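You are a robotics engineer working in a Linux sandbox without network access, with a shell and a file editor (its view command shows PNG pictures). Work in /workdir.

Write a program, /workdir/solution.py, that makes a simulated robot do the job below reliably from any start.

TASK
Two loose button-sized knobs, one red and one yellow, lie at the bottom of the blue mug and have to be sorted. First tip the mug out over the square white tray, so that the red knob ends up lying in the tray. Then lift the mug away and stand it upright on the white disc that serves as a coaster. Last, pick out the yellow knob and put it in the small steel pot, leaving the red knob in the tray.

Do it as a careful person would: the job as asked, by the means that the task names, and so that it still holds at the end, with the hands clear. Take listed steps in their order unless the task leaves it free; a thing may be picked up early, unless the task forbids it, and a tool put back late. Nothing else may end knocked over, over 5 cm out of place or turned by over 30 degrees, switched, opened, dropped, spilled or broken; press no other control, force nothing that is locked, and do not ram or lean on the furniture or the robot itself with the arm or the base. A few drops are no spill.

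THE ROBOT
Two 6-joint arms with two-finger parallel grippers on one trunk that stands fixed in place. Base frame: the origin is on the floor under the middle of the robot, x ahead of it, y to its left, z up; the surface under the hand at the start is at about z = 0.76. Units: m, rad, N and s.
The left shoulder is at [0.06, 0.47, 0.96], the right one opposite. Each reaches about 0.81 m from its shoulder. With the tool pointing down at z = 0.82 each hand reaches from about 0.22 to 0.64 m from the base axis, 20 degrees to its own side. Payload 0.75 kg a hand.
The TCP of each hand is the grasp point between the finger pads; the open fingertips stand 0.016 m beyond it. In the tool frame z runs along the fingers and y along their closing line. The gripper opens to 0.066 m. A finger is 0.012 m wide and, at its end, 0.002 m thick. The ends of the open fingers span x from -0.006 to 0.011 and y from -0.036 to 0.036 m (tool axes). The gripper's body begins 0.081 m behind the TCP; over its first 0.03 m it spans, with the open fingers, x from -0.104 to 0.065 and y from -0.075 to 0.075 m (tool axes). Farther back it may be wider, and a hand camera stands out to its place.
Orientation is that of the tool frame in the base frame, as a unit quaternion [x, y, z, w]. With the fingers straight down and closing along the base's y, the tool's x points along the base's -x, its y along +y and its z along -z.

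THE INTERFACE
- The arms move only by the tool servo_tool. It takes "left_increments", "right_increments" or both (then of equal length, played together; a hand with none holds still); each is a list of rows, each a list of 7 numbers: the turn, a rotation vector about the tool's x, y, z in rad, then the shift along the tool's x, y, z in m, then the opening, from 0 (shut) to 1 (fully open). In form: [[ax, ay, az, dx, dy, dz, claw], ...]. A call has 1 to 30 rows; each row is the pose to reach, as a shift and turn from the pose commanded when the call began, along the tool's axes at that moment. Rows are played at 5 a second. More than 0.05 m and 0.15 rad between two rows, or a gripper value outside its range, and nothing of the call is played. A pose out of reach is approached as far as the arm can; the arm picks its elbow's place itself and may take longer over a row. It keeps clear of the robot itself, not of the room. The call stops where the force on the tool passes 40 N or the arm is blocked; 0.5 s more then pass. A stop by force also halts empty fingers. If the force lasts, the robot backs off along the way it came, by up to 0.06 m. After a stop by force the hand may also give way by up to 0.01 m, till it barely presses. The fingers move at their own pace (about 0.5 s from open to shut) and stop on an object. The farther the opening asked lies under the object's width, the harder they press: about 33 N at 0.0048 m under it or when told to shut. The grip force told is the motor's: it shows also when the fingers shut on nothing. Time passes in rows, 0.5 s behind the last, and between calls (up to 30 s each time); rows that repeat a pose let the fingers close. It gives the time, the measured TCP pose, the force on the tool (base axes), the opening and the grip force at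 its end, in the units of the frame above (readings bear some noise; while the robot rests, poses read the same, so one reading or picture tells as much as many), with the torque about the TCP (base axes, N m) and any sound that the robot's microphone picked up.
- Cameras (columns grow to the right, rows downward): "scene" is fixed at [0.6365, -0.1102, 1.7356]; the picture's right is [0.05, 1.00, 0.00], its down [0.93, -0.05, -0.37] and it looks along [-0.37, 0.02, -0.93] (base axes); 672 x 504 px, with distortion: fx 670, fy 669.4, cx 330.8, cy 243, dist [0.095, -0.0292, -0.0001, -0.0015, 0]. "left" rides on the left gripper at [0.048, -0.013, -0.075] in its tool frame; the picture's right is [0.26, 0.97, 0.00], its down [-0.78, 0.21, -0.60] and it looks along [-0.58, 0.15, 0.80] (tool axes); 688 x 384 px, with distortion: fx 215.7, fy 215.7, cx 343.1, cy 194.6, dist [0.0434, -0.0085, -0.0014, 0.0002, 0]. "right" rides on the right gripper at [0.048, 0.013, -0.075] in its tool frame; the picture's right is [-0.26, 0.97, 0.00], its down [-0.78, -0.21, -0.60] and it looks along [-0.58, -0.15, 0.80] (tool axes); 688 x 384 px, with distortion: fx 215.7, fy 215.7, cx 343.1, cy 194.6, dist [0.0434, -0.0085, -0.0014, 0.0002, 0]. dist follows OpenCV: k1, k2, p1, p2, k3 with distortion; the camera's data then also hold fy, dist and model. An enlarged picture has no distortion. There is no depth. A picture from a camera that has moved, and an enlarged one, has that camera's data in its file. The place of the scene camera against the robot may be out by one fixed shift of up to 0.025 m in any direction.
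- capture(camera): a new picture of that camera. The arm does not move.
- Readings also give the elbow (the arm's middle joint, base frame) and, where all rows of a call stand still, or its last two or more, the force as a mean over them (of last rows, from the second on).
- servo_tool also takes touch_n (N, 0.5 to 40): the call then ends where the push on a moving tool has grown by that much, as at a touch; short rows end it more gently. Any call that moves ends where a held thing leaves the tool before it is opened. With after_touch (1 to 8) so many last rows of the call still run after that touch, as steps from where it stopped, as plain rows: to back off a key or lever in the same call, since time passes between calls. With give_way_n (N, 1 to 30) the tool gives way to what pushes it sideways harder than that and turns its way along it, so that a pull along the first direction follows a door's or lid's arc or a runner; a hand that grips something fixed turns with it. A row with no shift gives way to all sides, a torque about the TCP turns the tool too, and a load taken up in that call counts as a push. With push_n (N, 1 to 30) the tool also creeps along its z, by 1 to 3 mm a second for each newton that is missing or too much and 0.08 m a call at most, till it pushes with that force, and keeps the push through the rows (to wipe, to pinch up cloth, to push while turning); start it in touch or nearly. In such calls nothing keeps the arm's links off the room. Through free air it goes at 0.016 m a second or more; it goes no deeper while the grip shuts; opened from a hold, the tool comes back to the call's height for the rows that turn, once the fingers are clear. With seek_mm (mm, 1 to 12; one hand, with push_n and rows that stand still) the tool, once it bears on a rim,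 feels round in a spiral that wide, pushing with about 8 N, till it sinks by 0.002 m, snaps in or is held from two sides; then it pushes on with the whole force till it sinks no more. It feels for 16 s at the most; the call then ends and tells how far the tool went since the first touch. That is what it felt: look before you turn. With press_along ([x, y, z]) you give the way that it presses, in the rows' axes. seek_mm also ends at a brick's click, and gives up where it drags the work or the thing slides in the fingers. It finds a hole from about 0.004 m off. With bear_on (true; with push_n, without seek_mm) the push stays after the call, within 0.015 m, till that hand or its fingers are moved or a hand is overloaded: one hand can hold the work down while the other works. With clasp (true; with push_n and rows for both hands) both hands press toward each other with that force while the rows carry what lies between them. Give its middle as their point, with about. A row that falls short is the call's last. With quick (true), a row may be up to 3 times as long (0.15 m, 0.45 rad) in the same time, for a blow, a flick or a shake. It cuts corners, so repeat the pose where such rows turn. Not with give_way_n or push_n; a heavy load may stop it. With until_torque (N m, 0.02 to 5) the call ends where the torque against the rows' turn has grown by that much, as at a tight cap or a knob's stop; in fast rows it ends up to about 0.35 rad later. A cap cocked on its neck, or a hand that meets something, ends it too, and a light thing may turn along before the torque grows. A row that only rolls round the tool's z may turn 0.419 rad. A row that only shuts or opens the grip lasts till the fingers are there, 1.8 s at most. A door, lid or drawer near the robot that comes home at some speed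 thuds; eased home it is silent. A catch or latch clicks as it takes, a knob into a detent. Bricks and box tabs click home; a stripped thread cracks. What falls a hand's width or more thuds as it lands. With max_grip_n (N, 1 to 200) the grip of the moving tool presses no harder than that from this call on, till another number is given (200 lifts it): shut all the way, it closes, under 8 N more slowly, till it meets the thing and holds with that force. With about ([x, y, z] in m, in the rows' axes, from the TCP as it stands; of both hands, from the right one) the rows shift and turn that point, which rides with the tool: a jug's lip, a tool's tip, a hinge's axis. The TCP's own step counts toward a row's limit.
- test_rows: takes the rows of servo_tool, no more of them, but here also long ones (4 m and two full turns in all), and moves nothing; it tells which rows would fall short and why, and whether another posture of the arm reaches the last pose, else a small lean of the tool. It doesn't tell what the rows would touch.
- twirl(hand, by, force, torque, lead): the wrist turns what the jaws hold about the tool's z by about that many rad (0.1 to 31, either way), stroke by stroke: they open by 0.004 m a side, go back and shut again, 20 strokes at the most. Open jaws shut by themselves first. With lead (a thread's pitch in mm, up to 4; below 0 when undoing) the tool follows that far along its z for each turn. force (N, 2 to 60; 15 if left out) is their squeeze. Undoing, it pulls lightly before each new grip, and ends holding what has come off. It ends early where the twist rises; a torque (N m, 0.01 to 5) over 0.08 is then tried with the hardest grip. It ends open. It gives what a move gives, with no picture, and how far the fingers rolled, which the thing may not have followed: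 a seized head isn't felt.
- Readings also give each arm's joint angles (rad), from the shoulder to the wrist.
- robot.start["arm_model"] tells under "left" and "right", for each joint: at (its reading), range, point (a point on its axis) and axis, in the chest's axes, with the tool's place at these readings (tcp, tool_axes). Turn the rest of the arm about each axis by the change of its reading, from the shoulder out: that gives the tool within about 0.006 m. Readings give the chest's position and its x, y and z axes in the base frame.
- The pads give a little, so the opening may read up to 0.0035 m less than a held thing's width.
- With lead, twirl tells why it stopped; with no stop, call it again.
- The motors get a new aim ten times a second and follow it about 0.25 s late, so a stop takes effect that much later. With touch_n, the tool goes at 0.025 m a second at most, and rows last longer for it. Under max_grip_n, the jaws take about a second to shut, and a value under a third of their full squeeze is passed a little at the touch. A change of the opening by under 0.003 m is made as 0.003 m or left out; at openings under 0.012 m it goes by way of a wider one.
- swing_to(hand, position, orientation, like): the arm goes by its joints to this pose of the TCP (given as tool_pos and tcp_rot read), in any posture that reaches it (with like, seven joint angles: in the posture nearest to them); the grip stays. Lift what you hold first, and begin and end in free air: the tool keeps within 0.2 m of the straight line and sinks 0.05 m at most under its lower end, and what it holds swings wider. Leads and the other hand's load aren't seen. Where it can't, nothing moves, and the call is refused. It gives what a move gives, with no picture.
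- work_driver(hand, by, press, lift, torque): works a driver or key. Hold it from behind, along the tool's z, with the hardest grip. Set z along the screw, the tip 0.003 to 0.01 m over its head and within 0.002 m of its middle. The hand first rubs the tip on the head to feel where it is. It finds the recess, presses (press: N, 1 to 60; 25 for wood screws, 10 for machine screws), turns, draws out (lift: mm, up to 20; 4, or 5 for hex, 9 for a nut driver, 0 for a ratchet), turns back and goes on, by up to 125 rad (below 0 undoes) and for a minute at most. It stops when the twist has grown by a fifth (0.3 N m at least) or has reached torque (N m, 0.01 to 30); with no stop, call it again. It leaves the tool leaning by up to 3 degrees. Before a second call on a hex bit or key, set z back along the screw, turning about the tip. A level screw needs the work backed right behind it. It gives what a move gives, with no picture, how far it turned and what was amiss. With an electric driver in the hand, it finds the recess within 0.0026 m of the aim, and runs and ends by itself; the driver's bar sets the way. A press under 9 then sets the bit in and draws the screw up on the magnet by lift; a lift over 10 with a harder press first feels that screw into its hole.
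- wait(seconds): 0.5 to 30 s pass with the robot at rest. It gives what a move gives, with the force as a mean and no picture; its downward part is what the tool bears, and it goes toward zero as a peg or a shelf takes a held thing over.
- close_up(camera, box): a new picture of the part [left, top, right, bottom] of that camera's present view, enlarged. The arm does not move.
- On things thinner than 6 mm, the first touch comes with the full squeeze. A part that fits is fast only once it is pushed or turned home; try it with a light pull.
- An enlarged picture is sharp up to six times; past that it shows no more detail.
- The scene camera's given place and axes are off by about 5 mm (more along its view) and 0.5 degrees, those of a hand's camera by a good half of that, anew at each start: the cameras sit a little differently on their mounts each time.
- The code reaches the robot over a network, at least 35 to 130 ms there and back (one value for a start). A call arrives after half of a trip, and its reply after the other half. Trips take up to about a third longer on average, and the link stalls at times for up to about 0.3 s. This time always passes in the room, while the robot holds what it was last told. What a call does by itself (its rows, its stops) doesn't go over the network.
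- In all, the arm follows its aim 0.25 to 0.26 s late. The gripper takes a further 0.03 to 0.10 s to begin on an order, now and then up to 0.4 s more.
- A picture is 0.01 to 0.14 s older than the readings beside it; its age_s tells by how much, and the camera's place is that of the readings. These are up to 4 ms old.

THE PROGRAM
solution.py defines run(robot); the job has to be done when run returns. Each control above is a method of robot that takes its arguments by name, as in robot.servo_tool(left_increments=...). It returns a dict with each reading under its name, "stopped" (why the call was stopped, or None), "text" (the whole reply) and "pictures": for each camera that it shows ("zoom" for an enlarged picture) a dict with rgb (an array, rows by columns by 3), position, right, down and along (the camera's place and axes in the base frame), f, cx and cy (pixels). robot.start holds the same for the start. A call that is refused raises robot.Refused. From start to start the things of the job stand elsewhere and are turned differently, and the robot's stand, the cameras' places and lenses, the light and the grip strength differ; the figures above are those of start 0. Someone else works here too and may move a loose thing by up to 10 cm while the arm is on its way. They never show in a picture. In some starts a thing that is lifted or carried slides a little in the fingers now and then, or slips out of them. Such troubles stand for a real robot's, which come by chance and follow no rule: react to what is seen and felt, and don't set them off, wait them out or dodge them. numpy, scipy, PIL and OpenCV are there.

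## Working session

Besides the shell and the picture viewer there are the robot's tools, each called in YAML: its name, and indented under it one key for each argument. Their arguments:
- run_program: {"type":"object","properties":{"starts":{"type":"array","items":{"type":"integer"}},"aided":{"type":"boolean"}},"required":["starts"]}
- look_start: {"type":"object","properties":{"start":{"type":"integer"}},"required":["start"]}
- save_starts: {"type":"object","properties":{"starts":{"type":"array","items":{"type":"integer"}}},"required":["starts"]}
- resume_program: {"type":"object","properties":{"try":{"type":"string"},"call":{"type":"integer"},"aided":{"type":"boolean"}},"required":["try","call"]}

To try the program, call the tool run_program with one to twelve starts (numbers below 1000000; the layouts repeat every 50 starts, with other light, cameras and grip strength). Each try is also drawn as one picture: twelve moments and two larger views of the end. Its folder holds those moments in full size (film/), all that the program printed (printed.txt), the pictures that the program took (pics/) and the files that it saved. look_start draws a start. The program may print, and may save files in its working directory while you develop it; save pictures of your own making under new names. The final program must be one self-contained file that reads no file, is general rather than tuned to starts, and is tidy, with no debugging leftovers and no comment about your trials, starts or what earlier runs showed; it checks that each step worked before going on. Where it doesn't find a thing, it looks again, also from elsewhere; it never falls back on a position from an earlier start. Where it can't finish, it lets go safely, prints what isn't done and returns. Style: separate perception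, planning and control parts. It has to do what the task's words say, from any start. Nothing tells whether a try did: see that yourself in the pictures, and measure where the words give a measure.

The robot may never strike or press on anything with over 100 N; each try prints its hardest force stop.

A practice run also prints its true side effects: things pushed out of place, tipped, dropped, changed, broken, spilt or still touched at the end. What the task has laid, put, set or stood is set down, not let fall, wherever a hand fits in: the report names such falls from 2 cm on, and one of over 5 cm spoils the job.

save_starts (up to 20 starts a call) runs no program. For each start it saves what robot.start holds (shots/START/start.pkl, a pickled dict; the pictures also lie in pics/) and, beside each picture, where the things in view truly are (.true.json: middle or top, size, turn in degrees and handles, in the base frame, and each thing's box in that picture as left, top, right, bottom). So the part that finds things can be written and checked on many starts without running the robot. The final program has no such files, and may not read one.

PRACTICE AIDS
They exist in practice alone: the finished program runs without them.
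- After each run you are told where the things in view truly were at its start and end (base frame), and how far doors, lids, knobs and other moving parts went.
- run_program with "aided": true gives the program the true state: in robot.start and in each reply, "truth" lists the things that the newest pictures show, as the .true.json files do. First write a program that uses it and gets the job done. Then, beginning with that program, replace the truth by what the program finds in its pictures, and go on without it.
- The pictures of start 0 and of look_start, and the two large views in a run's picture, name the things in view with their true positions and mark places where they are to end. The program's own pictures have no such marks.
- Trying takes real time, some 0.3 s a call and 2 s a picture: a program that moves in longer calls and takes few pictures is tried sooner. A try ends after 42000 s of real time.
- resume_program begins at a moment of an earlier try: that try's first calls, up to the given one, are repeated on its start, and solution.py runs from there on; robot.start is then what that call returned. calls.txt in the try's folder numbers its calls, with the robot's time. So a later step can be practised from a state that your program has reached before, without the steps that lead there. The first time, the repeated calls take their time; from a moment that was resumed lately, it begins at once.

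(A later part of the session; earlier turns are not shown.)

```bash
cd /workdir; cat dev/src/c_plan.py
```

```text
# ======================================================================================
# Planning: the room as obstacles, ways through it, grips and places
# ======================================================================================

# Joint ranges, a little inside the true ones and away from a straight elbow or wrist.
LOWEST = np.array([-2.9, -1.7, 0.42, -2.9, 0.3, -2.9])
HIGHEST = np.array([2.9, 1.15, 2.95, 2.9, 2.1, 2.9])
# The devices behind the things, and the robot's own platform.
DEVICE_TOP, PLATFORM_FRONT, PLATFORM_TOP = 0.838, 0.19, 0.835
RIM_DEPTH, RIM_OPENING = 0.02, 0.034
# Where the mug's wall can be pinched: the azimuth from its handle, and which finger is outside.
RIM_PLACES = list(itertools.product(np.radians(np.arange(60, 301, 15)), (1, -1)))

Obstacle = namedtuple("Obstacle", "top distance")
Pinch = namedtuple("Pinch", "axes offset opening")
Raising = namedtuple("Raising", "side place slant opening")


def lattice(low, high, spacing=0.015):
    """Points on the surface of a box."""
    axes = [np.linspace(a, b, int(np.ceil((b - a) / spacing)) + 1) for a, b in zip(low, high)]
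    points = np.array(list(itertools.product(*axes)))
    return points[(np.isclose(points, low) | np.isclose(points, high)).any(axis=1)]


# Finger rail, hand camera, the bracket opposite it, and the housing, in the tool's frame.
HAND_PARTS = [lattice((-0.037, -0.075, -0.118), (0.031, 0.075, -0.098)), lattice((0.034, -0.027, -0.105), (0.063, 0.027, -0.078)),
              lattice((-0.12, -0.023, -0.15), (-0.04, 0.023, -0.103)), lattice((-0.035, -0.032, -0.17), (0.03, 0.032, -0.12))]


def finger_points(width):
    levels = np.linspace(FINGER[0][0], FINGER[-1][0], 16)
    table = np.array(FINGER[::-1]).T
    sections = [(z, np.interp(z, table[0], table[1]), np.interp(z, table[0], table[2])) for z in levels]
    return np.vstack([finger_corners(width, sign, sections) for sign in (1, -1)])


def hand_points(width, load=None):
    """The hand, and the points of what it holds, in the tool's frame."""
    return np.vstack([finger_points(width), *HAND_PARTS] + ([] if load is None else [load]))


def round_obstacle(centre, radius, top):
    return Obstacle(top, lambda p: np.hypot(*(p[:, :2] - centre[:2]).T) - radius)


class Room:
    """The obstacles as they stand now: shapes on the table, each up to its top."""

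    def __init__(self, world, without=()):
        self.world = world
        tray = inverse(world.thing("tray"))
        wall = (TRAY_HALF + TRAY_INNER) / 2

        def from_tray_middle(points):
            return np.abs(apply(tray, points)[:, :2]).max(axis=1)

        self.floors = [Obstacle(TABLE, lambda p: -np.ones(len(p))), Obstacle(TABLE + TRAY_FLOOR, lambda p: from_tray_middle(p) - wall)]
        self.obstacles = [Obstacle(TABLE + TRAY_HEIGHT, lambda p: np.abs(from_tray_middle(p) - wall) - (TRAY_HALF - wall)),
                          Obstacle(DEVICE_TOP, lambda p: world.free_span[1] - p[:, 0]),
                          Obstacle(PLATFORM_TOP, lambda p: p[:, 0] - PLATFORM_FRONT)]
        if "pot" not in without:
            self.obstacles.append(round_obstacle(world.place("pot"), POT_RADIUS + 0.001, TABLE + POT_HEIGHT))
        if "mug" in world.known and "mug" not in without:
            mug = world.thing("mug")
            middle, body = apply(mug, MUG_HEIGHT / 2 * Z), apply(mug, MUG_BODY)
            self.obstacles += [round_obstacle(middle, np.hypot(*(body - middle)[:, :2].T).max(), body[:, 2].max()),
                               round_obstacle(middle + 0.055 * mug[:3, 0], 0.021, apply(mug, HANDLE)[:, 2].max() + 0.007)]
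        self.obstacles += [round_obstacle(knob.centre, KNOB_RADIUS + 0.001, knob.centre[2] + KNOB_RADIUS)
                           for knob in world.knobs if knob not in without]

    @staticmethod
    def spheres(side, tool, points):
        """Centres and radii that cover the hand's points, the wrist and the forearm."""
        options = postures(side, tool)
        wrist = tool[:3, 3] - HAND_LENGTH * tool[:3, 2]
        elbow = arm_chain(side, options[0])[0] if options else wrist
        arm = wrist + np.linspace(0, 0.6, 7)[:, None] * (elbow - wrist)
        return np.vstack([apply(tool, points), arm]), np.r_[np.zeros(len(points)), np.full(len(arm), 0.04)]

    def gap(self, centres, radii=0.0):
        """The least distance of spheres from the obstacles; the floors don't count."""
        gaps = []
        for top, distance in self.obstacles:
            beside, above = distance(centres), centres[:, 2] - top
            gaps.append((np.hypot(beside.clip(0), above.clip(0)) + np.maximum(beside, above).clip(None, 0) - radii).min())
        return min(gaps)

    def clearance(self, side, tool, points):
        return self.gap(*self.spheres(side, tool, points))

    def lowest(self, side, tool, points, margin):
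        """The lowest height of the tool at which everything stays `margin` away from obstacles and floors."""
        centres, radii = self.spheres(side, tool, points)
        rise = -np.inf
        for top, distance in self.floors + self.obstacles:
            square = (radii + margin) ** 2 - distance(centres).clip(0) ** 2
            rise = np.max((top + np.sqrt(square.clip(0)) - centres[:, 2])[square > 0], initial=rise)
        return tool[2, 3] + rise

    def raised(self, side, path, points, margin, slope=0.012):
        """The path, lifted where it comes too near anything, with ramps before and behind."""
        heights = np.array([max(tool[2, 3], self.lowest(side, tool, points, margin)) for tool in path])
        rises = heights - [tool[2, 3] for tool in path]
        index = np.arange(len(path))
        rises = (rises - slope * (np.abs(index[:, None] - index) - 1).clip(0)).max(axis=1)
        return [shifted(tool, rise * Z) for tool, rise in zip(path, rises)]


def within_limits(joints):
    return joints is not None and bool(((joints > LOWEST) & (joints < HIGHEST)).all())


def posture(world, side, tool):
    """The joint readings for a true pose of the tool, with the wrist bent the usual way; None if out of reach."""
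    options = postures(side, tool)
    joints = world.joints_for(side, tool, options[0]) if options else None
    return joints if within_limits(joints) else None


def strain(joints):
    """A measure that rises from 0 as the joints come near their limits."""
    return np.square((1 - np.minimum(joints - LOWEST, HIGHEST - joints) / 0.5).clip(0)).sum()


def track(world, side, path):
    """The postures along a path; None if it leaves the arm's reach or a joint would have to jump."""
    result = []
    for tool in path:
        result.append(posture(world, side, tool))
        if result[-1] is None or np.abs(result[-1] - result[-2:][0]).max() > 0.7:
            return None
    return result


def transit(room, side, start, goal, points, margin):
    """A way between two poses, led by the joints and lifted over what stands between; None if there is none."""
    world = room.world
    ends = [world.joints_for(side, tool, options[0]) for tool in (start, goal) for options in [postures(side, tool)] if options]
    if len(ends) < 2 or ends[0] is None or ends[1] is None:
        return None
    count = int(max(2, np.abs(ends[1] - ends[0]).max() / 0.13, np.linalg.norm((goal - start)[:3, 3]) / 0.02))
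    path = []
    for share in np.linspace(0, 1, count + 1):
        tool = world.true_tool(side, ends[0] + share * (ends[1] - ends[0]))
        tool[2, 3] = start[2, 3] + share * (goal - start)[2, 3]
        path.append(tool)
    path = room.raised(side, path, points, margin) + [goal]
    return path if all(postures(side, tool) for tool in path) and track(world, side, path[3:]) else None


def backed(tool, distance):
    return shifted(tool, -distance * tool[:3, 2])


def vantages(world, side, target, distance):
    """Poses from which the hand's camera has a clear view of a point, the steepest first."""
    outward = bearing(target - SHOULDER[side])
    for lean, swerve in sorted(itertools.product((-0.15, 0.1, 0.35, 0.6), (0, 0.6, -0.6)), key=lambda o: o[0] + 0.3 * abs(o[1])):
        axes = pointing(outward + swerve, lean)
        tool = pose(axes, target - axes @ (CAMERA_IN_TOOL + distance * unit(np.array([-0.2, 0, 1]))))
        joints = posture(world, side, tool)
        if joints is not None and joints[2] > LOWEST[2] + 0.15:
            yield tool


def rim_grip(azimuth, sign, slant=0.0):
    """A pinch of the mug's wall, as the tool's pose in the mug's frame. With a slant the fingers come from outside."""
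    outward, half = heading(azimuth), (RIM_DEPTH + FINGER[0][0]) / 2
    axes = turn(slant * np.cross(Z, outward)) @ np.c_[np.cross(sign * outward, -Z), sign * outward, -Z]
    middle = (MUG_RADIUS - 0.0025) * outward + (MUG_HEIGHT - half) * Z
    return pose(axes, middle + (half * np.cos(slant) - FINGER[0][0]) * axes[:, 2])


def rim_grip_cost(room, side, mug, grip, above=0.07):
    """How awkward it is to take or leave the mug so; infinite if it can't be done."""
    tool = mug @ grip
    joints = [posture(room.world, side, backed(tool, distance)) for distance in (0, above)]
    gap = room.clearance(side, tool, hand_points(RIM_OPENING)) if joints[0] is not None and joints[1] is not None else 0
    return strain(joints[1]) + 3 * max(0, 1 - gap / 0.025) ** 2 if gap > 0.004 else np.inf


def ranked(options):
    """From pairs of cost and choice, the possible choices, the cheapest first."""
    return [choice for cost, choice in sorted(options, key=lambda option: option[0]) if np.isfinite(cost)]


def plan_rim_grips(room, side):
    """Ways to take the standing mug, the best first."""
    mug = room.world.thing("mug")
    grips = [rim_grip(*place) for place in RIM_PLACES]
    return ranked((rim_grip_cost(room, side, mug, grip) + 0.3 * grip[0, 3] / MUG_RADIUS, grip) for grip in grips)


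def raising_path(mug, place, slant):
    """The tool's way from a slanted pinch on: it rocks the fallen mug on its foot into line with the fingers, and lifts it."""
    foot = apply(mug, ring(MUG_RADIUS, 0, 24)[0])
    pivot, hinge = pose(None, foot[foot[:, 2].argmin()]), mug[:3, :3] @ np.cross(Z, heading(place[0]))
    path = [pivot @ pose(turn(angle * hinge)) @ inverse(pivot) @ mug @ rim_grip(*place, slant - angle) for angle in np.linspace(0, slant, 6)]
    return path + [shifted(path[-1], 0.025 * Z)]


def plan_raisings(room):
    """Ways to take the fallen mug by the upper part of its rim, the best first."""
    mug, options = room.world.thing("mug"), []
    for side, place, slant in itertools.product(SHOULDER, RIM_PLACES, np.arange(7) * 0.16):
        uppermost = heading(place[0]) @ unit(mug[2, :3] * [1, 1, 0])
        if uppermost > 0.6:
            opening, path = RIM_OPENING + 0.03 * np.sin(slant), raising_path(mug, place, slant)
            approach = backed(path[0], 0.075)
            joints = track(room.world, side, [approach] + path)
            if joints and all(room.lowest(side, tool, hand_points(opening), 0.008) < tool[2, 3] for tool in (approach, path[0])):
                options.append(((slant / 0.5) ** 2 + 6 * (1 - uppermost) + max(map(strain, joints)), Raising(side, place, slant, opening)))
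    return ranked(options)


def plan_handover(room):
    """A free spot, in the tray or beside it, where the right hand can leave the mug and the left can take it."""
    world, options = room.world, []
    foot = ring(MUG_RADIUS, 0, 20)[0]
    for x, y in itertools.product(np.arange(0.28, 0.46, 0.01), np.arange(-0.12, 0.14, 0.01)):
        spot = np.array([x, y, world.level([x, y])])
        gap = min(room.gap(spot + foot), np.hypot(*(spot - world.place("disc"))[:2]) - DISC_RADIUS - MUG_RADIUS)
        if gap > 0.012 and (spot[2] > TABLE or x > world.free_span[0] + MUG_RADIUS):
            reach = np.array([np.hypot(*(spot - shoulder)[:2]) for shoulder in SHOULDER.values()])
            options.append((np.square((reach - [0.5, 0.52]).clip(0) / 0.05).sum() + np.square(max(0, 0.045 - gap) / 0.015), spot))
    if not options:
        raise Failure("there is no room to set the mug down")
    return ranked(options)[0]


def plan_set_down(room, side, start, grip, spot):
    """A low way to stand the held mug on a spot: the path to above it, and the mug's pose there."""
    points, options = hand_points(MUG_WALL, apply(inverse(grip), MUG_POINTS)), []
    for yaw in np.arange(24) * np.pi / 12:
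        mug = upright(spot, yaw)
        gap = room.gap(apply(mug, MUG_POINTS))
        cost = rim_grip_cost(room, side, mug, grip, 0.05) + 3 * max(0, 1 - gap / 0.025) ** 2 if gap > 0.004 else np.inf
        options.append((cost + 0.15 * np.linalg.norm(twist_between(start, mug @ grip)[:3]), (cost, mug)))
    ways = []
    for cost, mug in ranked(options)[:10]:
        path = transit(room, side, start, backed(mug @ grip, 0.03), points, 0.02)
        if path:
            ways.append((cost + 0.01 * len(path) + 20 * max(step[2, 3] - path[-1][2, 3] for step in path), (path, mug)))
    return ranked(ways)[0] if ways else None


def tipped(grip, direction, tilt, lip):
    """The tool's pose with the mug's pinched side uppermost, its foot toward `direction` and its lip at a point."""
    azimuth = bearing(grip[:3, 3])
    axes = turn(Z * direction) @ turn(-Y * tilt) @ turn(-Z * azimuth)
    return pose(axes, lip - axes @ (MUG_HEIGHT * Z - MUG_RADIUS * heading(azimuth))) @ grip


def plan_tipping(room, side, start, grip):
    """A way to tip the held mug out low over the tray, in three parts: into line, up to level, and beyond."""
    world, points = room.world, hand_points(MUG_WALL, apply(inverse(grip), MUG_POINTS))
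    tray, margin = world.thing("tray"), 0.011
    level, pouring, steepest = np.radians([96, 106, 120])

    def low(direction, tilt, lip, margin):
        tool = tipped(grip, direction, tilt, lip)
        for _ in range(2):
            tool[2, 3] = room.lowest(side, tool, points, margin)
        return tool

    options = []
    for u, v, direction in itertools.product(*[np.linspace(-0.06, 0.06, 7)] * 2, np.radians(np.arange(-180, 180, 10))):
        lip = apply(tray, np.array([u, v, 0.05]))
        if np.cos(direction - bearing(lip - SHOULDER[side])) < 0:
            continue
        tool = tipped(grip, direction, pouring, lip)
        joints = posture(world, side, tool)
        if joints is not None:
            height = low(direction, pouring, lip, margin)[2, 3] - tool[2, 3]
            # The knobs shoot on beyond the lip; they should come down in the middle of the tray.
            miss = np.hypot(*(lip - 0.045 * heading(direction) - tray[:3, 3])[:2])
            options.append((height / 0.01 + (miss / 0.035) ** 2 + strain(joints), (direction, lip)))
    for direction, lip in ranked(options)[:60]:
        beyond = [low(direction, tilt, lip, margin) for tilt in np.arange(level, steepest, 0.035)]
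        wrists = [backed(tool, HAND_LENGTH)[:3, 3] for tool in (start, beyond[0])]
        tilting = []
        for share in np.linspace(0, 1, 25):
            tool = tipped(grip, direction, share * level, lip)
            tool[:2, 3] = (wrists[0] + share * (wrists[1] - wrists[0]) + HAND_LENGTH * tool[:3, 2])[:2]
            tool[2, 3] = room.lowest(side, tool, points, 0.028 - 0.012 * share ** 4)
            tilting.append(tool)
        tilting = room.raised(side, tilting, points, 0.016)
        if track(world, side, tilting + beyond):
            lining_up = transit(room, side, start, tilting[0], points, 0.02)
            if lining_up:
                return lining_up, tilting, beyond
    return None


def knob_pinch(knob, axes, offset):
    """The tool's pose with its fingertips just off the floor on both sides of a knob, `offset` along its x."""
    middle = knob.centre + offset * axes[:, 0]
    tip, half, _ = FINGER[0]
    beyond = (middle[2] - knob.points[:, 2].min() - 0.003 - half * abs(axes[2, 0])) / -axes[2, 2]
    return pose(axes, middle + (beyond - tip) * axes[:, 2])


def tool_axes(world, side, point):
    """The tool's axes with which a hand can come straight down to a point, or leaning, and their cost."""
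    for azimuth, lean in itertools.product(np.arange(24) * np.pi / 12, (0, 0.22, -0.22, 0.45, -0.45, 0.65)):
        tool = pose(pointing(azimuth, lean), point)
        joints = [posture(world, side, backed(tool, distance)) for distance in (0.005, 0.07)]
        if joints[0] is not None and joints[1] is not None:
            yield tool[:3, :3], 0.7 * strain(joints[0]) + (lean / 0.5) ** 2 + 0.05 * abs(joints[0][5])


def plan_knob_pinches(room, side, knob):
    """Ways to pinch a knob, as the tool's axes, its offset and the opening, the best first."""
    options = []
    for axes, cost in tool_axes(room.world, side, knob.centre):
        # A knob on its side is best taken by its flanks or by its ends.
        cost += 4 * (knob.place[:3, 2] @ axes[:, 1] * knob.place[:3, 2] @ np.cross(axes[:, 1], Z)) ** 2
        width = 2 * np.abs((knob.points - knob.centre) @ axes[:, 1]).max()
        for offset, play in itertools.product((0, 0.003, -0.003), (0.007, 0.004)):
            opening = width + 2 * play
            tool, points = knob_pinch(knob, axes, offset), np.vstack([hand_points(opening), finger_points(width)])
            gap = min(room.clearance(side, backed(tool, distance), points) for distance in (0, 0.02))
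            if gap > 0.001:
                options.append((cost + 0.3 * (offset != 0) + 4 * max(0, 1 - min(gap, play) / 0.007) ** 2, Pinch(axes, offset, opening)))
    return ranked(options)


def plan_drags(room, side, knob):
    """Ways to pull a knob into the open with shut fingertips on its top: the tool's first and last pose."""
    top = np.r_[knob.centre[:2], knob.points[:, 2].max()]
    low = np.r_[knob.centre[:2], knob.points[:, 2].min()]
    pulls = [0.03 * heading(angle) for angle in np.arange(16) * np.pi / 8]
    pull = max(pulls, key=lambda pull: sum(room.gap((low + share * pull)[None]) for share in (0.2, 0.5, 1)))
    options = []
    for axes, cost in tool_axes(room.world, side, top):
        tool = pose(axes, top - FINGER[0][0] * axes[:, 2] + FINGER[0][1] * abs(axes[2, 0]) * Z)
        gap = min(room.clearance(side, shifted(tool, share * pull), hand_points(0)) for share in (0, 1))
        if gap > 0.001 and posture(room.world, side, shifted(tool, pull)) is not None:
            options.append((3 * cost + 3 * max(0, 1 - gap / 0.007) ** 2, (tool, shifted(tool, pull))))
    return ranked(options)


def plan_clear_spots(room):
    """Spots on the tray's floor that are clear all round and that both hands reach, the best first."""
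    options = []
    for spot in room.world.inside("tray").spots[::17]:
        reach = max(np.hypot(*(spot - shoulder)[:2]) for shoulder in SHOULDER.values())
        options.append((reach / 0.05 + (max(0, 0.06 - room.gap(spot[None])) / 0.012) ** 2, spot))
    return ranked(options)


def plan_lowering(room, side, start, point, points, hover):
    """A way to bring the tool to `hover` over a point, fingers down: the path, and the tool's pose at the point."""
    options = [(cost + 0.1 * np.linalg.norm(turn_vector(axes @ start[:3, :3].T)) + 30 * (1 + axes[2, 2]), pose(axes, point))
               for axes, cost in tool_axes(room.world, side, point)]
    for tool in ranked(options)[:12]:
        path = transit(room, side, start, shifted(tool, hover * Z), points, 0.015)
        if path:
            return path, tool
    return None


def plan_showing(room, side, start, points, eye):
    """A way to turn the fingertips toward an eye, low over the tray."""
    options = []
    for azimuth, lean, roll in itertools.product(np.arange(12) * np.pi / 6, (1.3, 1.5, 1.7), np.arange(4) * np.pi / 2):
        tool = pose(pointing(azimuth, lean) @ turn(Z * roll), room.world.place("tray") + 0.1 * Z)
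        tool[2, 3] = room.lowest(side, tool, points, 0.025)
        facing, joints = tool[:3, 2] @ unit(eye - tool[:3, 3]), posture(room.world, side, tool)
        if facing > 0.3 and joints is not None:
            options.append((strain(joints) + 10 * tool[2, 3] - 3 * facing, tool))
    paths = (transit(room, side, start, tool, points, 0.02) for tool in ranked(options))
    return next((path for path in paths if path), None)
```

```bash
cd /workdir; for f in dev/drv.py dev/wrap.py dev/drop.py dev/t_fallen.py dev/replay.py dev/t_seq.py dev/ed.py dev/build.sh dev/sum.sh dev/lg.sh; do echo "=== $f"; cat $f; done; ls runs | tail -30
```

```text
=== dev/drv.py
import sys; sys.path.insert(0,'/workdir/dev')
from wrap import *
import whole
def run(robot):
    robot=instrument(robot)
    try: whole.run(robot)
    except Exception: log(traceback.format_exc());print('CRASH')
    log('END #%d t=%.0f'%(robot.n,robot.t))
=== dev/wrap.py
"""dev-only logging wrapper round the robot and the job"""
import sys,copy,pickle,builtins,time,traceback,functools; sys.path.insert(0,'/workdir/dev')
import whole
from whole import *
from t_world import truths,err
np.set_printoptions(precision=3,suppress=True,linewidth=200)
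def log(*a):
    with open('log.txt','a') as f: builtins.print(*a,file=f)
class Spy:
    def __init__(s,robot): s.r=robot;s.start=robot.start;s.n=0;s.t=0;s.truth=None;s.Refused=robot.Refused
    def __getattr__(s,name):
        f=getattr(s.r,name)
        def call(**k):
            r=f(**k);s.n+=1;s.t=r.get('time',s.t)
            if name in('capture','close_up'): s.truth=r.get('truth')
            else:
                s.force={k:np.linalg.norm(r[k+'_force']) for k in('left','right')}
                extra=[l[:230] for l in r['text'].split('\n') if not l.startswith(('left_','right_','chest','time','right joints allow','left joints allow','stops so far'))]
                if extra or r['stopped']: log('   !! #%d t=%.1f'%(s.n,s.t),r['stopped'],extra)
            return r
        return call
def brief(truth):
    o=''
    for t in truth or []:
        if 'centre' in t and t['name'] in('mug','spare knob'): o+=' | %s %.3f %.3f %.3f t%d y%d'%(t['name'][-4:],*t['centre'],t['tilt'],t['yaw'])
    return o
def instrument(robot,keep=False):
    spy=Spy(robot);views=[]
    def wrapm(cls,name,after):
        f=getattr(cls,name)
        @functools.wraps(f)
        def g(self,*a,**k):
            t0=time.process_time()
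            if cls is whole.Job: log('> %s #%d t=%.1f'%(name,spy.n,spy.t),*[getattr(x,'side',x) for x in a if isinstance(x,(str,whole.Hand))])
            r=f(self,*a,**k)
            if after: after(self,a,k,r,time.process_time()-t0)
            return r
        setattr(cls,name,g)
    for n,f in list(vars(whole.Job).items()):
        if callable(f) and not isinstance(f,staticmethod) and not n.startswith('_') and n not in('travel','way','others','unconfirmed','nearer_hand','pinches','mug_grip','mug_is_on_disc','colours_are_clear','make_room','park','overlook','spot_knobs','work'): wrapm(whole.Job,n,None)
    def moved(h,goal,tag,r):
        e=twist_between(goal,h.tool)
        log('   %s %s #%d %s at'%(h.side[0],tag,spy.n,'' if r else 'FAILED'),goal[:3,3],'err',(e[3:]*1e3).round(1),'%.1f°'%np.degrees(np.linalg.norm(e[:3])),'q',h.reading.joints.round(1),'w %.1f F %.0f'%(h.reading.width*1e3,spy.force[h.side]))
    depth=[0];st=whole.Hand.settle
    def settle(h,goal,*a,**k):
        depth[0]+=1;n=spy.n;r=st(h,goal,*a,**k);depth[0]-=1
        if spy.n>n: moved(h,goal,'settle x%d'%(spy.n-n),r)
        return r
    whole.Hand.settle=settle
    wrapm(whole.Hand,'follow',lambda h,a,k,r,dt: depth[0] or moved(h,a[0][-1],'follow',r))
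    wrapm(whole.Hand,'grip',lambda h,a,k,r,dt: log('   grip %.3f -> %.4f'%(a[0],r)))
    def looked(W,a,k,r,dt):
        v=a[0];log('   look #%d'%spy.n,v.reading.side if v.reading else 'scene',list(a[1]) if len(a)>1 else '','->',','.join(sorted(r)),'|',err(W,truths(spy.truth or [])),brief(spy.truth))
    wrapm(whole.World,'observe',looked)
    vi=whole.View.__init__
    def vinit(v,picture,reading=None):
        vi(v,picture,reading);v.picture=picture
    whole.View.__init__=vinit
    ob=whole.World.observe
    def observe(W,v,wanted=()):
        dump('look',v,W,wanted=list(wanted))
        return ob(W,v,wanted)
    whole.World.observe=observe
    def dump(tag,v,W,**k):
        pic=dict(v.picture);pic['rgb']=cv2.imencode('.png',pic['rgb'])[1]
        with open('looks.pkl','ab') as f: pickle.dump(dict(tag=tag,n=spy.n,picture=pic,reading=v.reading and tuple(v.reading),clear=cv2.imencode('.png',v.clear)[1],world=copy.deepcopy({**W.__dict__,'knobs':[(k.place,k.yellowness) for k in W.knobs]}),truth=spy.truth,**k),f)
    spy.dump=dump
    fk=whole.find_knobs
    def find_knobs(v,cam,area):
        dump('knob',v,spy.world,area=tuple(area));r=fk(v,cam,area)
        log('   knobs #%d'%spy.n,v.reading.side if v.reading else 'scene','->',*['%s t%d y%d'%(k.centre,np.degrees(np.arccos(k.place[2,2])),k.yellowness) for k in r],brief([t for t in spy.truth or [] if t['name']!='mug']));return r
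    whole.find_knobs=find_knobs
    hm=whole.held_mug
    def held_mug(v,cam,grip):
        dump('held',v,spy.world,grip=grip);r=hm(v,cam,grip)
        log('   held #%d'%spy.n,None if r is None else 'depth %.1f'%((.095-r[2,3])*1e3)+' turn %s'%np.degrees(turn_vector((inverse(grip)@r)[:3,:3])).round(1),brief(spy.truth));return r
    whole.held_mug=held_mug
    wi=whole.World.__init__
    def winit(W): wi(W);spy.world=W
    whole.World.__init__=winit
    whole.print=lambda *a: log('PRINT #%d t=%.0f'%(spy.n,spy.t),*a)
    return spy
=== dev/drop.py
"""dev only: let go of the mug once, at a chosen tilt of the left tool, to make practice states"""
from wrap import *
import whole
def arm_drop(tilt,back=False):
    play=whole.Hand.play;st=dict(done=False,top=0)
    def p(h,aims):
        if not st['done'] and h.side=='left' and h.hold and h.hold.name=='mug':
            for i,a in enumerate(aims):
                t=np.degrees(np.arccos(-a[2,2]));st['top']=max(st['top'],t)
                if (st['top']>112 and t<tilt) if back else t>tilt:
                    st['done']=True;play(h,aims[:i+1]);hold,h.hold=h.hold,None
                    log('   DROP at tilt %.0f'%t)
                    h.opening=.3;play(h,[h.aim]*5);h.hold=hold;h.opening=0;play(h,[h.aim]*4)
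                    log('   DROP: still held');return play(h,aims[i+1:])
        return play(h,aims)
    whole.Hand.play=p
def pick(robot,options):
    import os
    f='/workdir/dev/drop_count';n=int(open(f).read()) if os.path.exists(f) else 0
    return options[int(abs(robot.start['left_tool_pos'][0]*1e4+robot.start['right_tool_pos'][1]*1e4))%len(options)]
=== dev/t_fallen.py
"""t_fallen.py RUN... : every look after the last slip, searched afresh for a fallen mug"""
import sys,re,time,os; sys.path.insert(0,'/workdir/dev')
from replay import *
from multiprocessing import Pool
FLIP=pose(turn(X*np.pi),MUG_HEIGHT*Z)
def one(a):
    d='/workdir/runs/'+a;n0=int(re.findall(r'PRINT #(\d+).*slipped',open(d+'/log.txt').read())[-1]);out=[];W=None
    for r in looks(d,'look'):
        if r['n']<=n0: continue
        if W is None or os.environ.get('FRESH'): W=r['W']
        v=r['v'];W.mug_handled=True;t0=time.process_time();seen=W.observe(v,['mug']);dt=time.process_time()-t0
        m=W.thing('mug');cam=W.camera(v);s='%s #%d %s %.0fs '%(a[4:],r['n'],v.reading.side[0] if v.reading else 's',dt)
        if 'mug' in seen:
            s+='c %s dir %4.0f tilt %3.0f h %.1f/%.1f'%(apply(m,MUG_HEIGHT/2*Z).round(3),np.degrees(bearing(m[:3,2])),np.degrees(np.arccos(m[2,2])),handle_turn(v,cam,m)[1],handle_turn(v,cam,m@FLIP)[1])
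            b=blueness(v,cam,m);s+=' ev %.1f blue %d/%d %s'%(W.mouth_evidence,(b>.02).sum(),len(b),'turn' in seen)
        out.append(s)
    if W.mug_fallen: out.append(str([(o.side,round(np.degrees(o.place[0])),round(np.degrees(o.slant))) for o in plan_raisings(Room(W,without=['mug']))[:6]]))
    return out
if __name__=='__main__':
    for o in Pool(4).map(one,sys.argv[1:]): print('\n'.join(o))
=== dev/replay.py
"""load the looks recorded by wrap.py"""
import sys,pickle,glob; sys.path.insert(0,'/workdir/dev')
from whole import *
from t_world import truths,err,draw
def looks(d,tag=None):
    with open(d+'/looks.pkl','rb') as f:
        while True:
            try: r=pickle.load(f)
            except EOFError: return
            if tag and r['tag']!=tag: continue
            pic=dict(r['picture']);pic['rgb']=cv2.imdecode(pic['rgb'],1)
            v=View(pic,r['reading'] and Reading(*r['reading']));v.clear=cv2.imdecode(r['clear'],0)
            W=World();w=dict(r['world'])
            if 'swell' in w['slots']:
                k=np.concatenate([w['slots'][n] for n in W.slots]);w.update(slots=W.slots,state=w['state'][k],covariance=w['covariance'][np.ix_(k,k)])
            if 'lean' not in w['slots']:
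                st,cv=W.state.copy(),W.covariance.copy();ks=[k for k in W.slots if k!='lean']
                a=np.concatenate([W.slots[k] for k in ks]);b=np.concatenate([w['slots'][k] for k in ks])
                st[a]=w['state'][b];cv[np.ix_(a,a)]=w['covariance'][np.ix_(b,b)];w.update(slots=W.slots,state=st,covariance=cv)
            W.__dict__.update(w);W.knobs=[Knob(*k) for k in W.knobs];r['W']=W;r['v']=v;r['raw']=pic['rgb']
            yield r
if __name__=='__main__':
    d=sorted(glob.glob('/workdir/runs/%s*'%sys.argv[1]))[0];ns=[int(a) for a in sys.argv[2:]];ims=[]
    for r in looks(d,'look'):
        if ns and r['n'] not in ns: continue
        seen=r['W'].observe(r['v'],r['wanted']);print(r['n'],r['v'].reading.side if r['v'].reading else 'scene',sorted(seen),err(r['W'],truths(r['truth'] or [])))
        ims.append(cv2.resize(draw(r['W'],r['v'],seen),(688,440)) if r['v'].reading is None else cv2.copyMakeBorder(cv2.resize(draw(r['W'],r['v'],seen),(688,384)),0,56,0,0,0))
    while len(ims)%2: ims.append(ims[0]*0)
    cv2.imwrite('/tmp/m.png',np.vstack([np.hstack(ims[i:i+2]) for i in range(0,len(ims),2)])[...,::-1])
=== dev/t_seq.py
"""replay all looks of runs through a fresh filter"""
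import os;os.environ['OMP_NUM_THREADS']=os.environ['OPENBLAS_NUM_THREADS']='1'
import sys; sys.path.insert(0,'/workdir/dev')
from replay import *
cv2.setNumThreads(1)
from multiprocessing import Pool
def one(d):
    d,_,show=d.partition(':');show=[int(a) for a in show.split(',') if a];ims=[]
    W=World();c=Counter();jumps=[];miss=[];T={}
    for r in looks(d,'look'):
        if r['n']>int(os.environ.get('UPTO',100)): break
        if show and r['n']>max(show): break
        R,v=r['W'],r['v'];T.update(truths(r['truth'] or []))
        if 'mug' not in R.known and r['n']>12: W.known.discard('mug')
        elif 'mug' in R.known and r['n']>12 and ('mug' not in W.known):
            s=R.slots['mug'];W.assume('mug',R.state[s]+np.r_[(W.place('tray')-R.place('tray'))[:2],0],np.sqrt(np.diag(R.covariance)[s]))
        before=W.camera(v);seen=W.observe(v,[n for n in r['wanted'] if r['n']>12 or len(W.witnesses[n])<2]+[n for n in OUTLINES if n not in W.known and r['n']<12]);c.update(seen)
        cam=W.camera(v)
        if r['n'] in show: ims.append(cv2.resize(draw(W,v,seen),(688,384)))
        for n in W.known-seen:
            o=placed(W.outline(n,apply(inverse(W.thing(n)),cam[:3,3]),W.state),W.thing(n))
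            if len(o.points)>20 and v.sample(v.clear,v.project(o.points,cam)[:,None]).mean()>.7: miss.append('%s%d%s'%((v.reading.side if v.reading else 's')[0],r['n'],n[0]))
        if v.reading and r['n']>10: jumps.append(np.linalg.norm((cam-before)[:3,3])*1e3)
    return d.split('/')[-1],c,miss,jumps,err(W,{'tray':T['tray']}),ims
if __name__=='__main__':
    ds=sum([['/workdir/runs/'+a] if ':' in a else sorted(glob.glob('/workdir/runs/%s*'%a)) for a in sys.argv[1:]],[]);I=[];tot=Counter();nm=0;J=[]
    for d,c,miss,j,e,ims in Pool(2).imap(one,ds):
        I+=ims;tot+=c;nm+=len(miss);J+=j;print(d,e,'jump max %.0f'%max(j+[0]),' '.join(miss))
    print(dict(tot),'missed',nm,'jump rms %.2f'%np.sqrt(np.mean(np.square(J))))
    if I:
        if len(I)%2: I.append(I[0]*0)
        cv2.imwrite('/tmp/m.png',np.vstack([np.hstack(I[i:i+2]) for i in range(0,len(I),2)])[...,::-1])
=== dev/ed.py
def sub(p,*pairs):
    import glob
    p=glob.glob('/workdir/dev/src/%s*'%p)[0];s=open(p).read()
    for a,b in zip(pairs[::2],pairs[1::2]):
        assert s.count(a)==1,(p,a,s.count(a))
        s=s.replace(a,b)
    open(p,'w').write(s)
=== dev/build.sh
#!/bin/bash
# concatenate parts
cd /workdir
cat dev/src/*.py > dev/whole.py
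if [ "$1" = final ]; then cp dev/whole.py solution.py; fi
=== dev/sum.sh
#!/bin/bash
# sum.sh RUN : setbacks, stops, last knob sightings
for d in $(ls -d /workdir/runs/$1* | sort -V); do echo "== ${d##*/} $(tail -1 $d/log.txt) maxF $(grep -oE ' F [0-9]+' $d/log.txt | cut -c4- | sort -n | tail -1) | $(grep -oE '^> (shift_knob|drag_knob|show_knob|lay_knob|right_mug)' $d/log.txt | cut -c3- | tr '\n' ' ')"
grep -E '^(PRINT|Traceback|[A-Za-z]*Error)|!!' $d/log.txt | grep -v "heard: thud'\]$" | sed -E 's/ +/ /g; s/; the commanded pose is now.*//' | cut -c1-150 | head -${2:-8}; done
=== dev/lg.sh
#!/bin/bash
# lg.sh RUN [from line pattern] [to pattern] [width]
f=/workdir/runs/$1/log.txt; [ -f $f ] || f=$(ls -d /workdir/runs/$1*|head -1)/log.txt
sed -n "/${2:-.}/,/${3:-^END}/p" $f | sed -E 's/ +/ /g; s/ q \[[^]]*\]//; s/\| tray.*pot [-0-9. ]+//; s/; the commanded pose is now.*//; s/0\.([0-9]{3})/.\1/g' | cut -c1-${4:-170}
020_start2
020_start3
020_start4
020_start5
020_start6
020_start7
020_start8
020_start9
021_start1
021_start10
021_start11
021_start12
021_start13
021_start14
021_start15
021_start16
021_start17
021_start18
021_start19
021_start54
022_start15
022_start54
023_start50
023_start52
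023_start53
023_start55
023_start56
023_start57
023_start58
023_start59
```

```bash
cd /workdir; for r in 023_start52 021_start14; do echo == $r; n=$(grep -n 'slipped' runs/$r/log.txt | head -1 | cut -d: -f1); sed -n "$((n-16)),$((n+1))p" runs/$r/log.txt | sed -E 's/ +/ /g; s/ q \[[^]]*\]//; s/\| tray.*pot [-0-9. ]+//; s/0\.([0-9]{3})/.\1/g' | cut -c1-190; done; nproc
```

```text
== 023_start52
> close_in #37 t=57.7 left
 l follow #38 at [ .301 -.032 .913] err [ 1.7 -1.1 11.2] 1.4° w 33.9 F 5
 l settle x2 #40 at [ .301 -.032 .913] err [ 1.2 -1.7 2.1] 0.3° w 33.9 F 30
 look #41 left [] -> mug,tray mug 3.1 -1.2 0.3° | mug .346 -.040 .811 t0 y29 | knob .326 -.061 .779 t0 y23 | knob .346 -.042 .779 t0 y93
 l follow #42 at [ .301 -.032 .888] err [-1.6 0.1 1.4] 0.4° w 33.9 F 8
 look #43 left [] -> mug mug 3.1 -0.9 0.3° | mug .346 -.040 .811 t0 y29 | knob .326 -.061 .779 t0 y23 | knob .346 -.042 .779 t0 y93
 l follow #44 at [ .301 -.031 .888] err [-1.2 -0.4 -0.6] 0.3° w 33.9 F 18
 l follow #45 at [ .301 -.031 .838] err [ 1. -2.3 2.5] 0.3° w 33.9 F 8
 l settle x1 #46 at [ .301 -.031 .838] err [ 0.4 -1.6 0.4] 0.2° w 33.9 F 18
 grip .000 -> .0049
 l follow #48 at [ .301 -.031 .868] err [ 1.1 -1.3 1.5] 0.4° w 4.9 F 13
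> confirm #48 t=73.8 tray
 look #49 scene ['tray'] -> disc,pot,tray | mug .348 -.045 .842 t1 y25 | knob .325 -.064 .810 t1 y18 | knob .347 -.048 .809 t1 y88
> check_hold #49 t=73.8 left
 held #50 depth 20.9 turn [ 0.3 -1.3 -4.3] | mug .348 -.045 .842 t1 y25 | knob .325 -.064 .810 t1 y18 | knob .347 -.048 .810 t1 y88
 !! #52 t=86.2 stopped in row 17 (left hand): the held thing left the tool; the commanded pose is now the measured one ['stopped in row 17 (left hand): the held thing left the tool; the comm
PRINT #52 t=86 Trying again: the mug slipped from the fingers.
> recover #52 t=86.2
== 021_start14
 look #41 left [] -> handle,mug,tray mug -2.5 3.3 0.1° | mug .346 .024 .811 t0 y46 | knob .326 .003 .779 t0 y46 | knob .341 .019 .779 t0 y47
 l follow #42 at [ .299 -.005 .888] err [-0.3 -1.2 3. ] 0.4° w 34.0 F 7
 look #43 left [] -> handle,mug,tray mug -2.5 3.9 0.8° | mug .346 .024 .811 t0 y46 | knob .326 .003 .779 t0 y46 | knob .341 .019 .779 t0 y47
 l follow #44 at [ .299 -.005 .888] err [-1.6 -0.1 -0.9] 0.4° w 34.0 F 13
 l follow #45 at [ .299 -.005 .838] err [ 1. -2.5 4.5] 0.2° w 34.0 F 6
 l settle x1 #46 at [ .299 -.005 .838] err [ 1. -1.7 1.7] 0.4° w 34.0 F 25
 grip .000 -> .0036
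 l follow #48 at [ .299 -.005 .868] err [ 1.3 -1.8 3.8] 0.9° w 3.6 F 12
> confirm #48 t=72.4 tray
 look #49 scene ['tray'] -> disc,pot,tray | mug .349 .024 .842 t1 y45 | knob .328 .003 .810 t1 y45 | knob .343 .019 .810 t1 y46
> check_hold #49 t=72.4 left
 held #50 depth 19.5 turn [-0.6 -0.3 1.8] | mug .349 .024 .842 t1 y45 | knob .343 .019 .810 t1 y46
 l follow #51 at [ .302 -.002 0.88 ] err [ 3.5 -3.2 9.2] 1.5° w 3.6 F 9
> confirm #51 t=76.4 tray
 look #52 scene ['tray'] -> disc,pot,tray | mug .323 .039 .821 t8 y81 | knob .319 .008 .793 t8 y81 | knob .323 .039 .788 t8 y81
 !! #53 t=83.4 stopped in row 28 (left hand): the held thing left the tool; the commanded pose is now the measured one ['stopped in row 28 (left hand): the held thing left the tool; the comm
PRINT #53 t=83 Trying again: the mug slipped from the fingers.
> recover #53 t=83.4
2
```

```bash
cd /workdir; grep -h '^   held' runs/02[0-3]*/log.txt | awk '{ if ($3=="None") print "None"; else print int($4/2)*2 }' | sort -n | uniq -c; grep -H '^   held.*None' runs/02[0-3]*/log.txt | cut -c1-120; cat dev/t_held3.py | head -30
```

```text
      2 -4
      6 0
      1 None
      1 4
      1 12
      3 14
     26 16
     46 18
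     35 20
     21 22
      1 24
      1 26
      1 28
runs/020_start4/log.txt:   held #71 None  | mug 0.345 -0.139 0.861 t112 y-115 | knob 0.405 -0.041 0.773 t97 y-167 | knob
import sys; sys.path.insert(0,'/workdir/dev')
from replay import *
ims=[]
for a in sys.argv[1:]:
    run,n=a.split('#')
    for r in looks(glob.glob('/workdir/runs/%s*'%run)[0],'held'):
        if r['n']!=int(n): continue
        v=r['v'];W=r['W'];cam=W.mount(v);g=held_mug(v,cam,r['grip']);im=np.ascontiguousarray((255*(v.rgb/255).clip(0)**.7*(.7+.3*v.clear[...,None])).astype(np.uint8))
        for gg,c in((r['grip'],(255,0,0)),(g,(0,255,0))):
            if gg is None: continue
            for p in v.project(mug_mouth_outline(90).points,gg@cam): cv2.circle(im,tuple(int(a) for a in p*16),12,c,-1,cv2.LINE_AA,4)
        ims.append(im)
while len(ims)%2: ims.append(ims[0]*0)
cv2.imwrite('/tmp/m.png',np.vstack([np.hstack(ims[i:i+2]) for i in range(0,len(ims),2)])[...,::-1])
```

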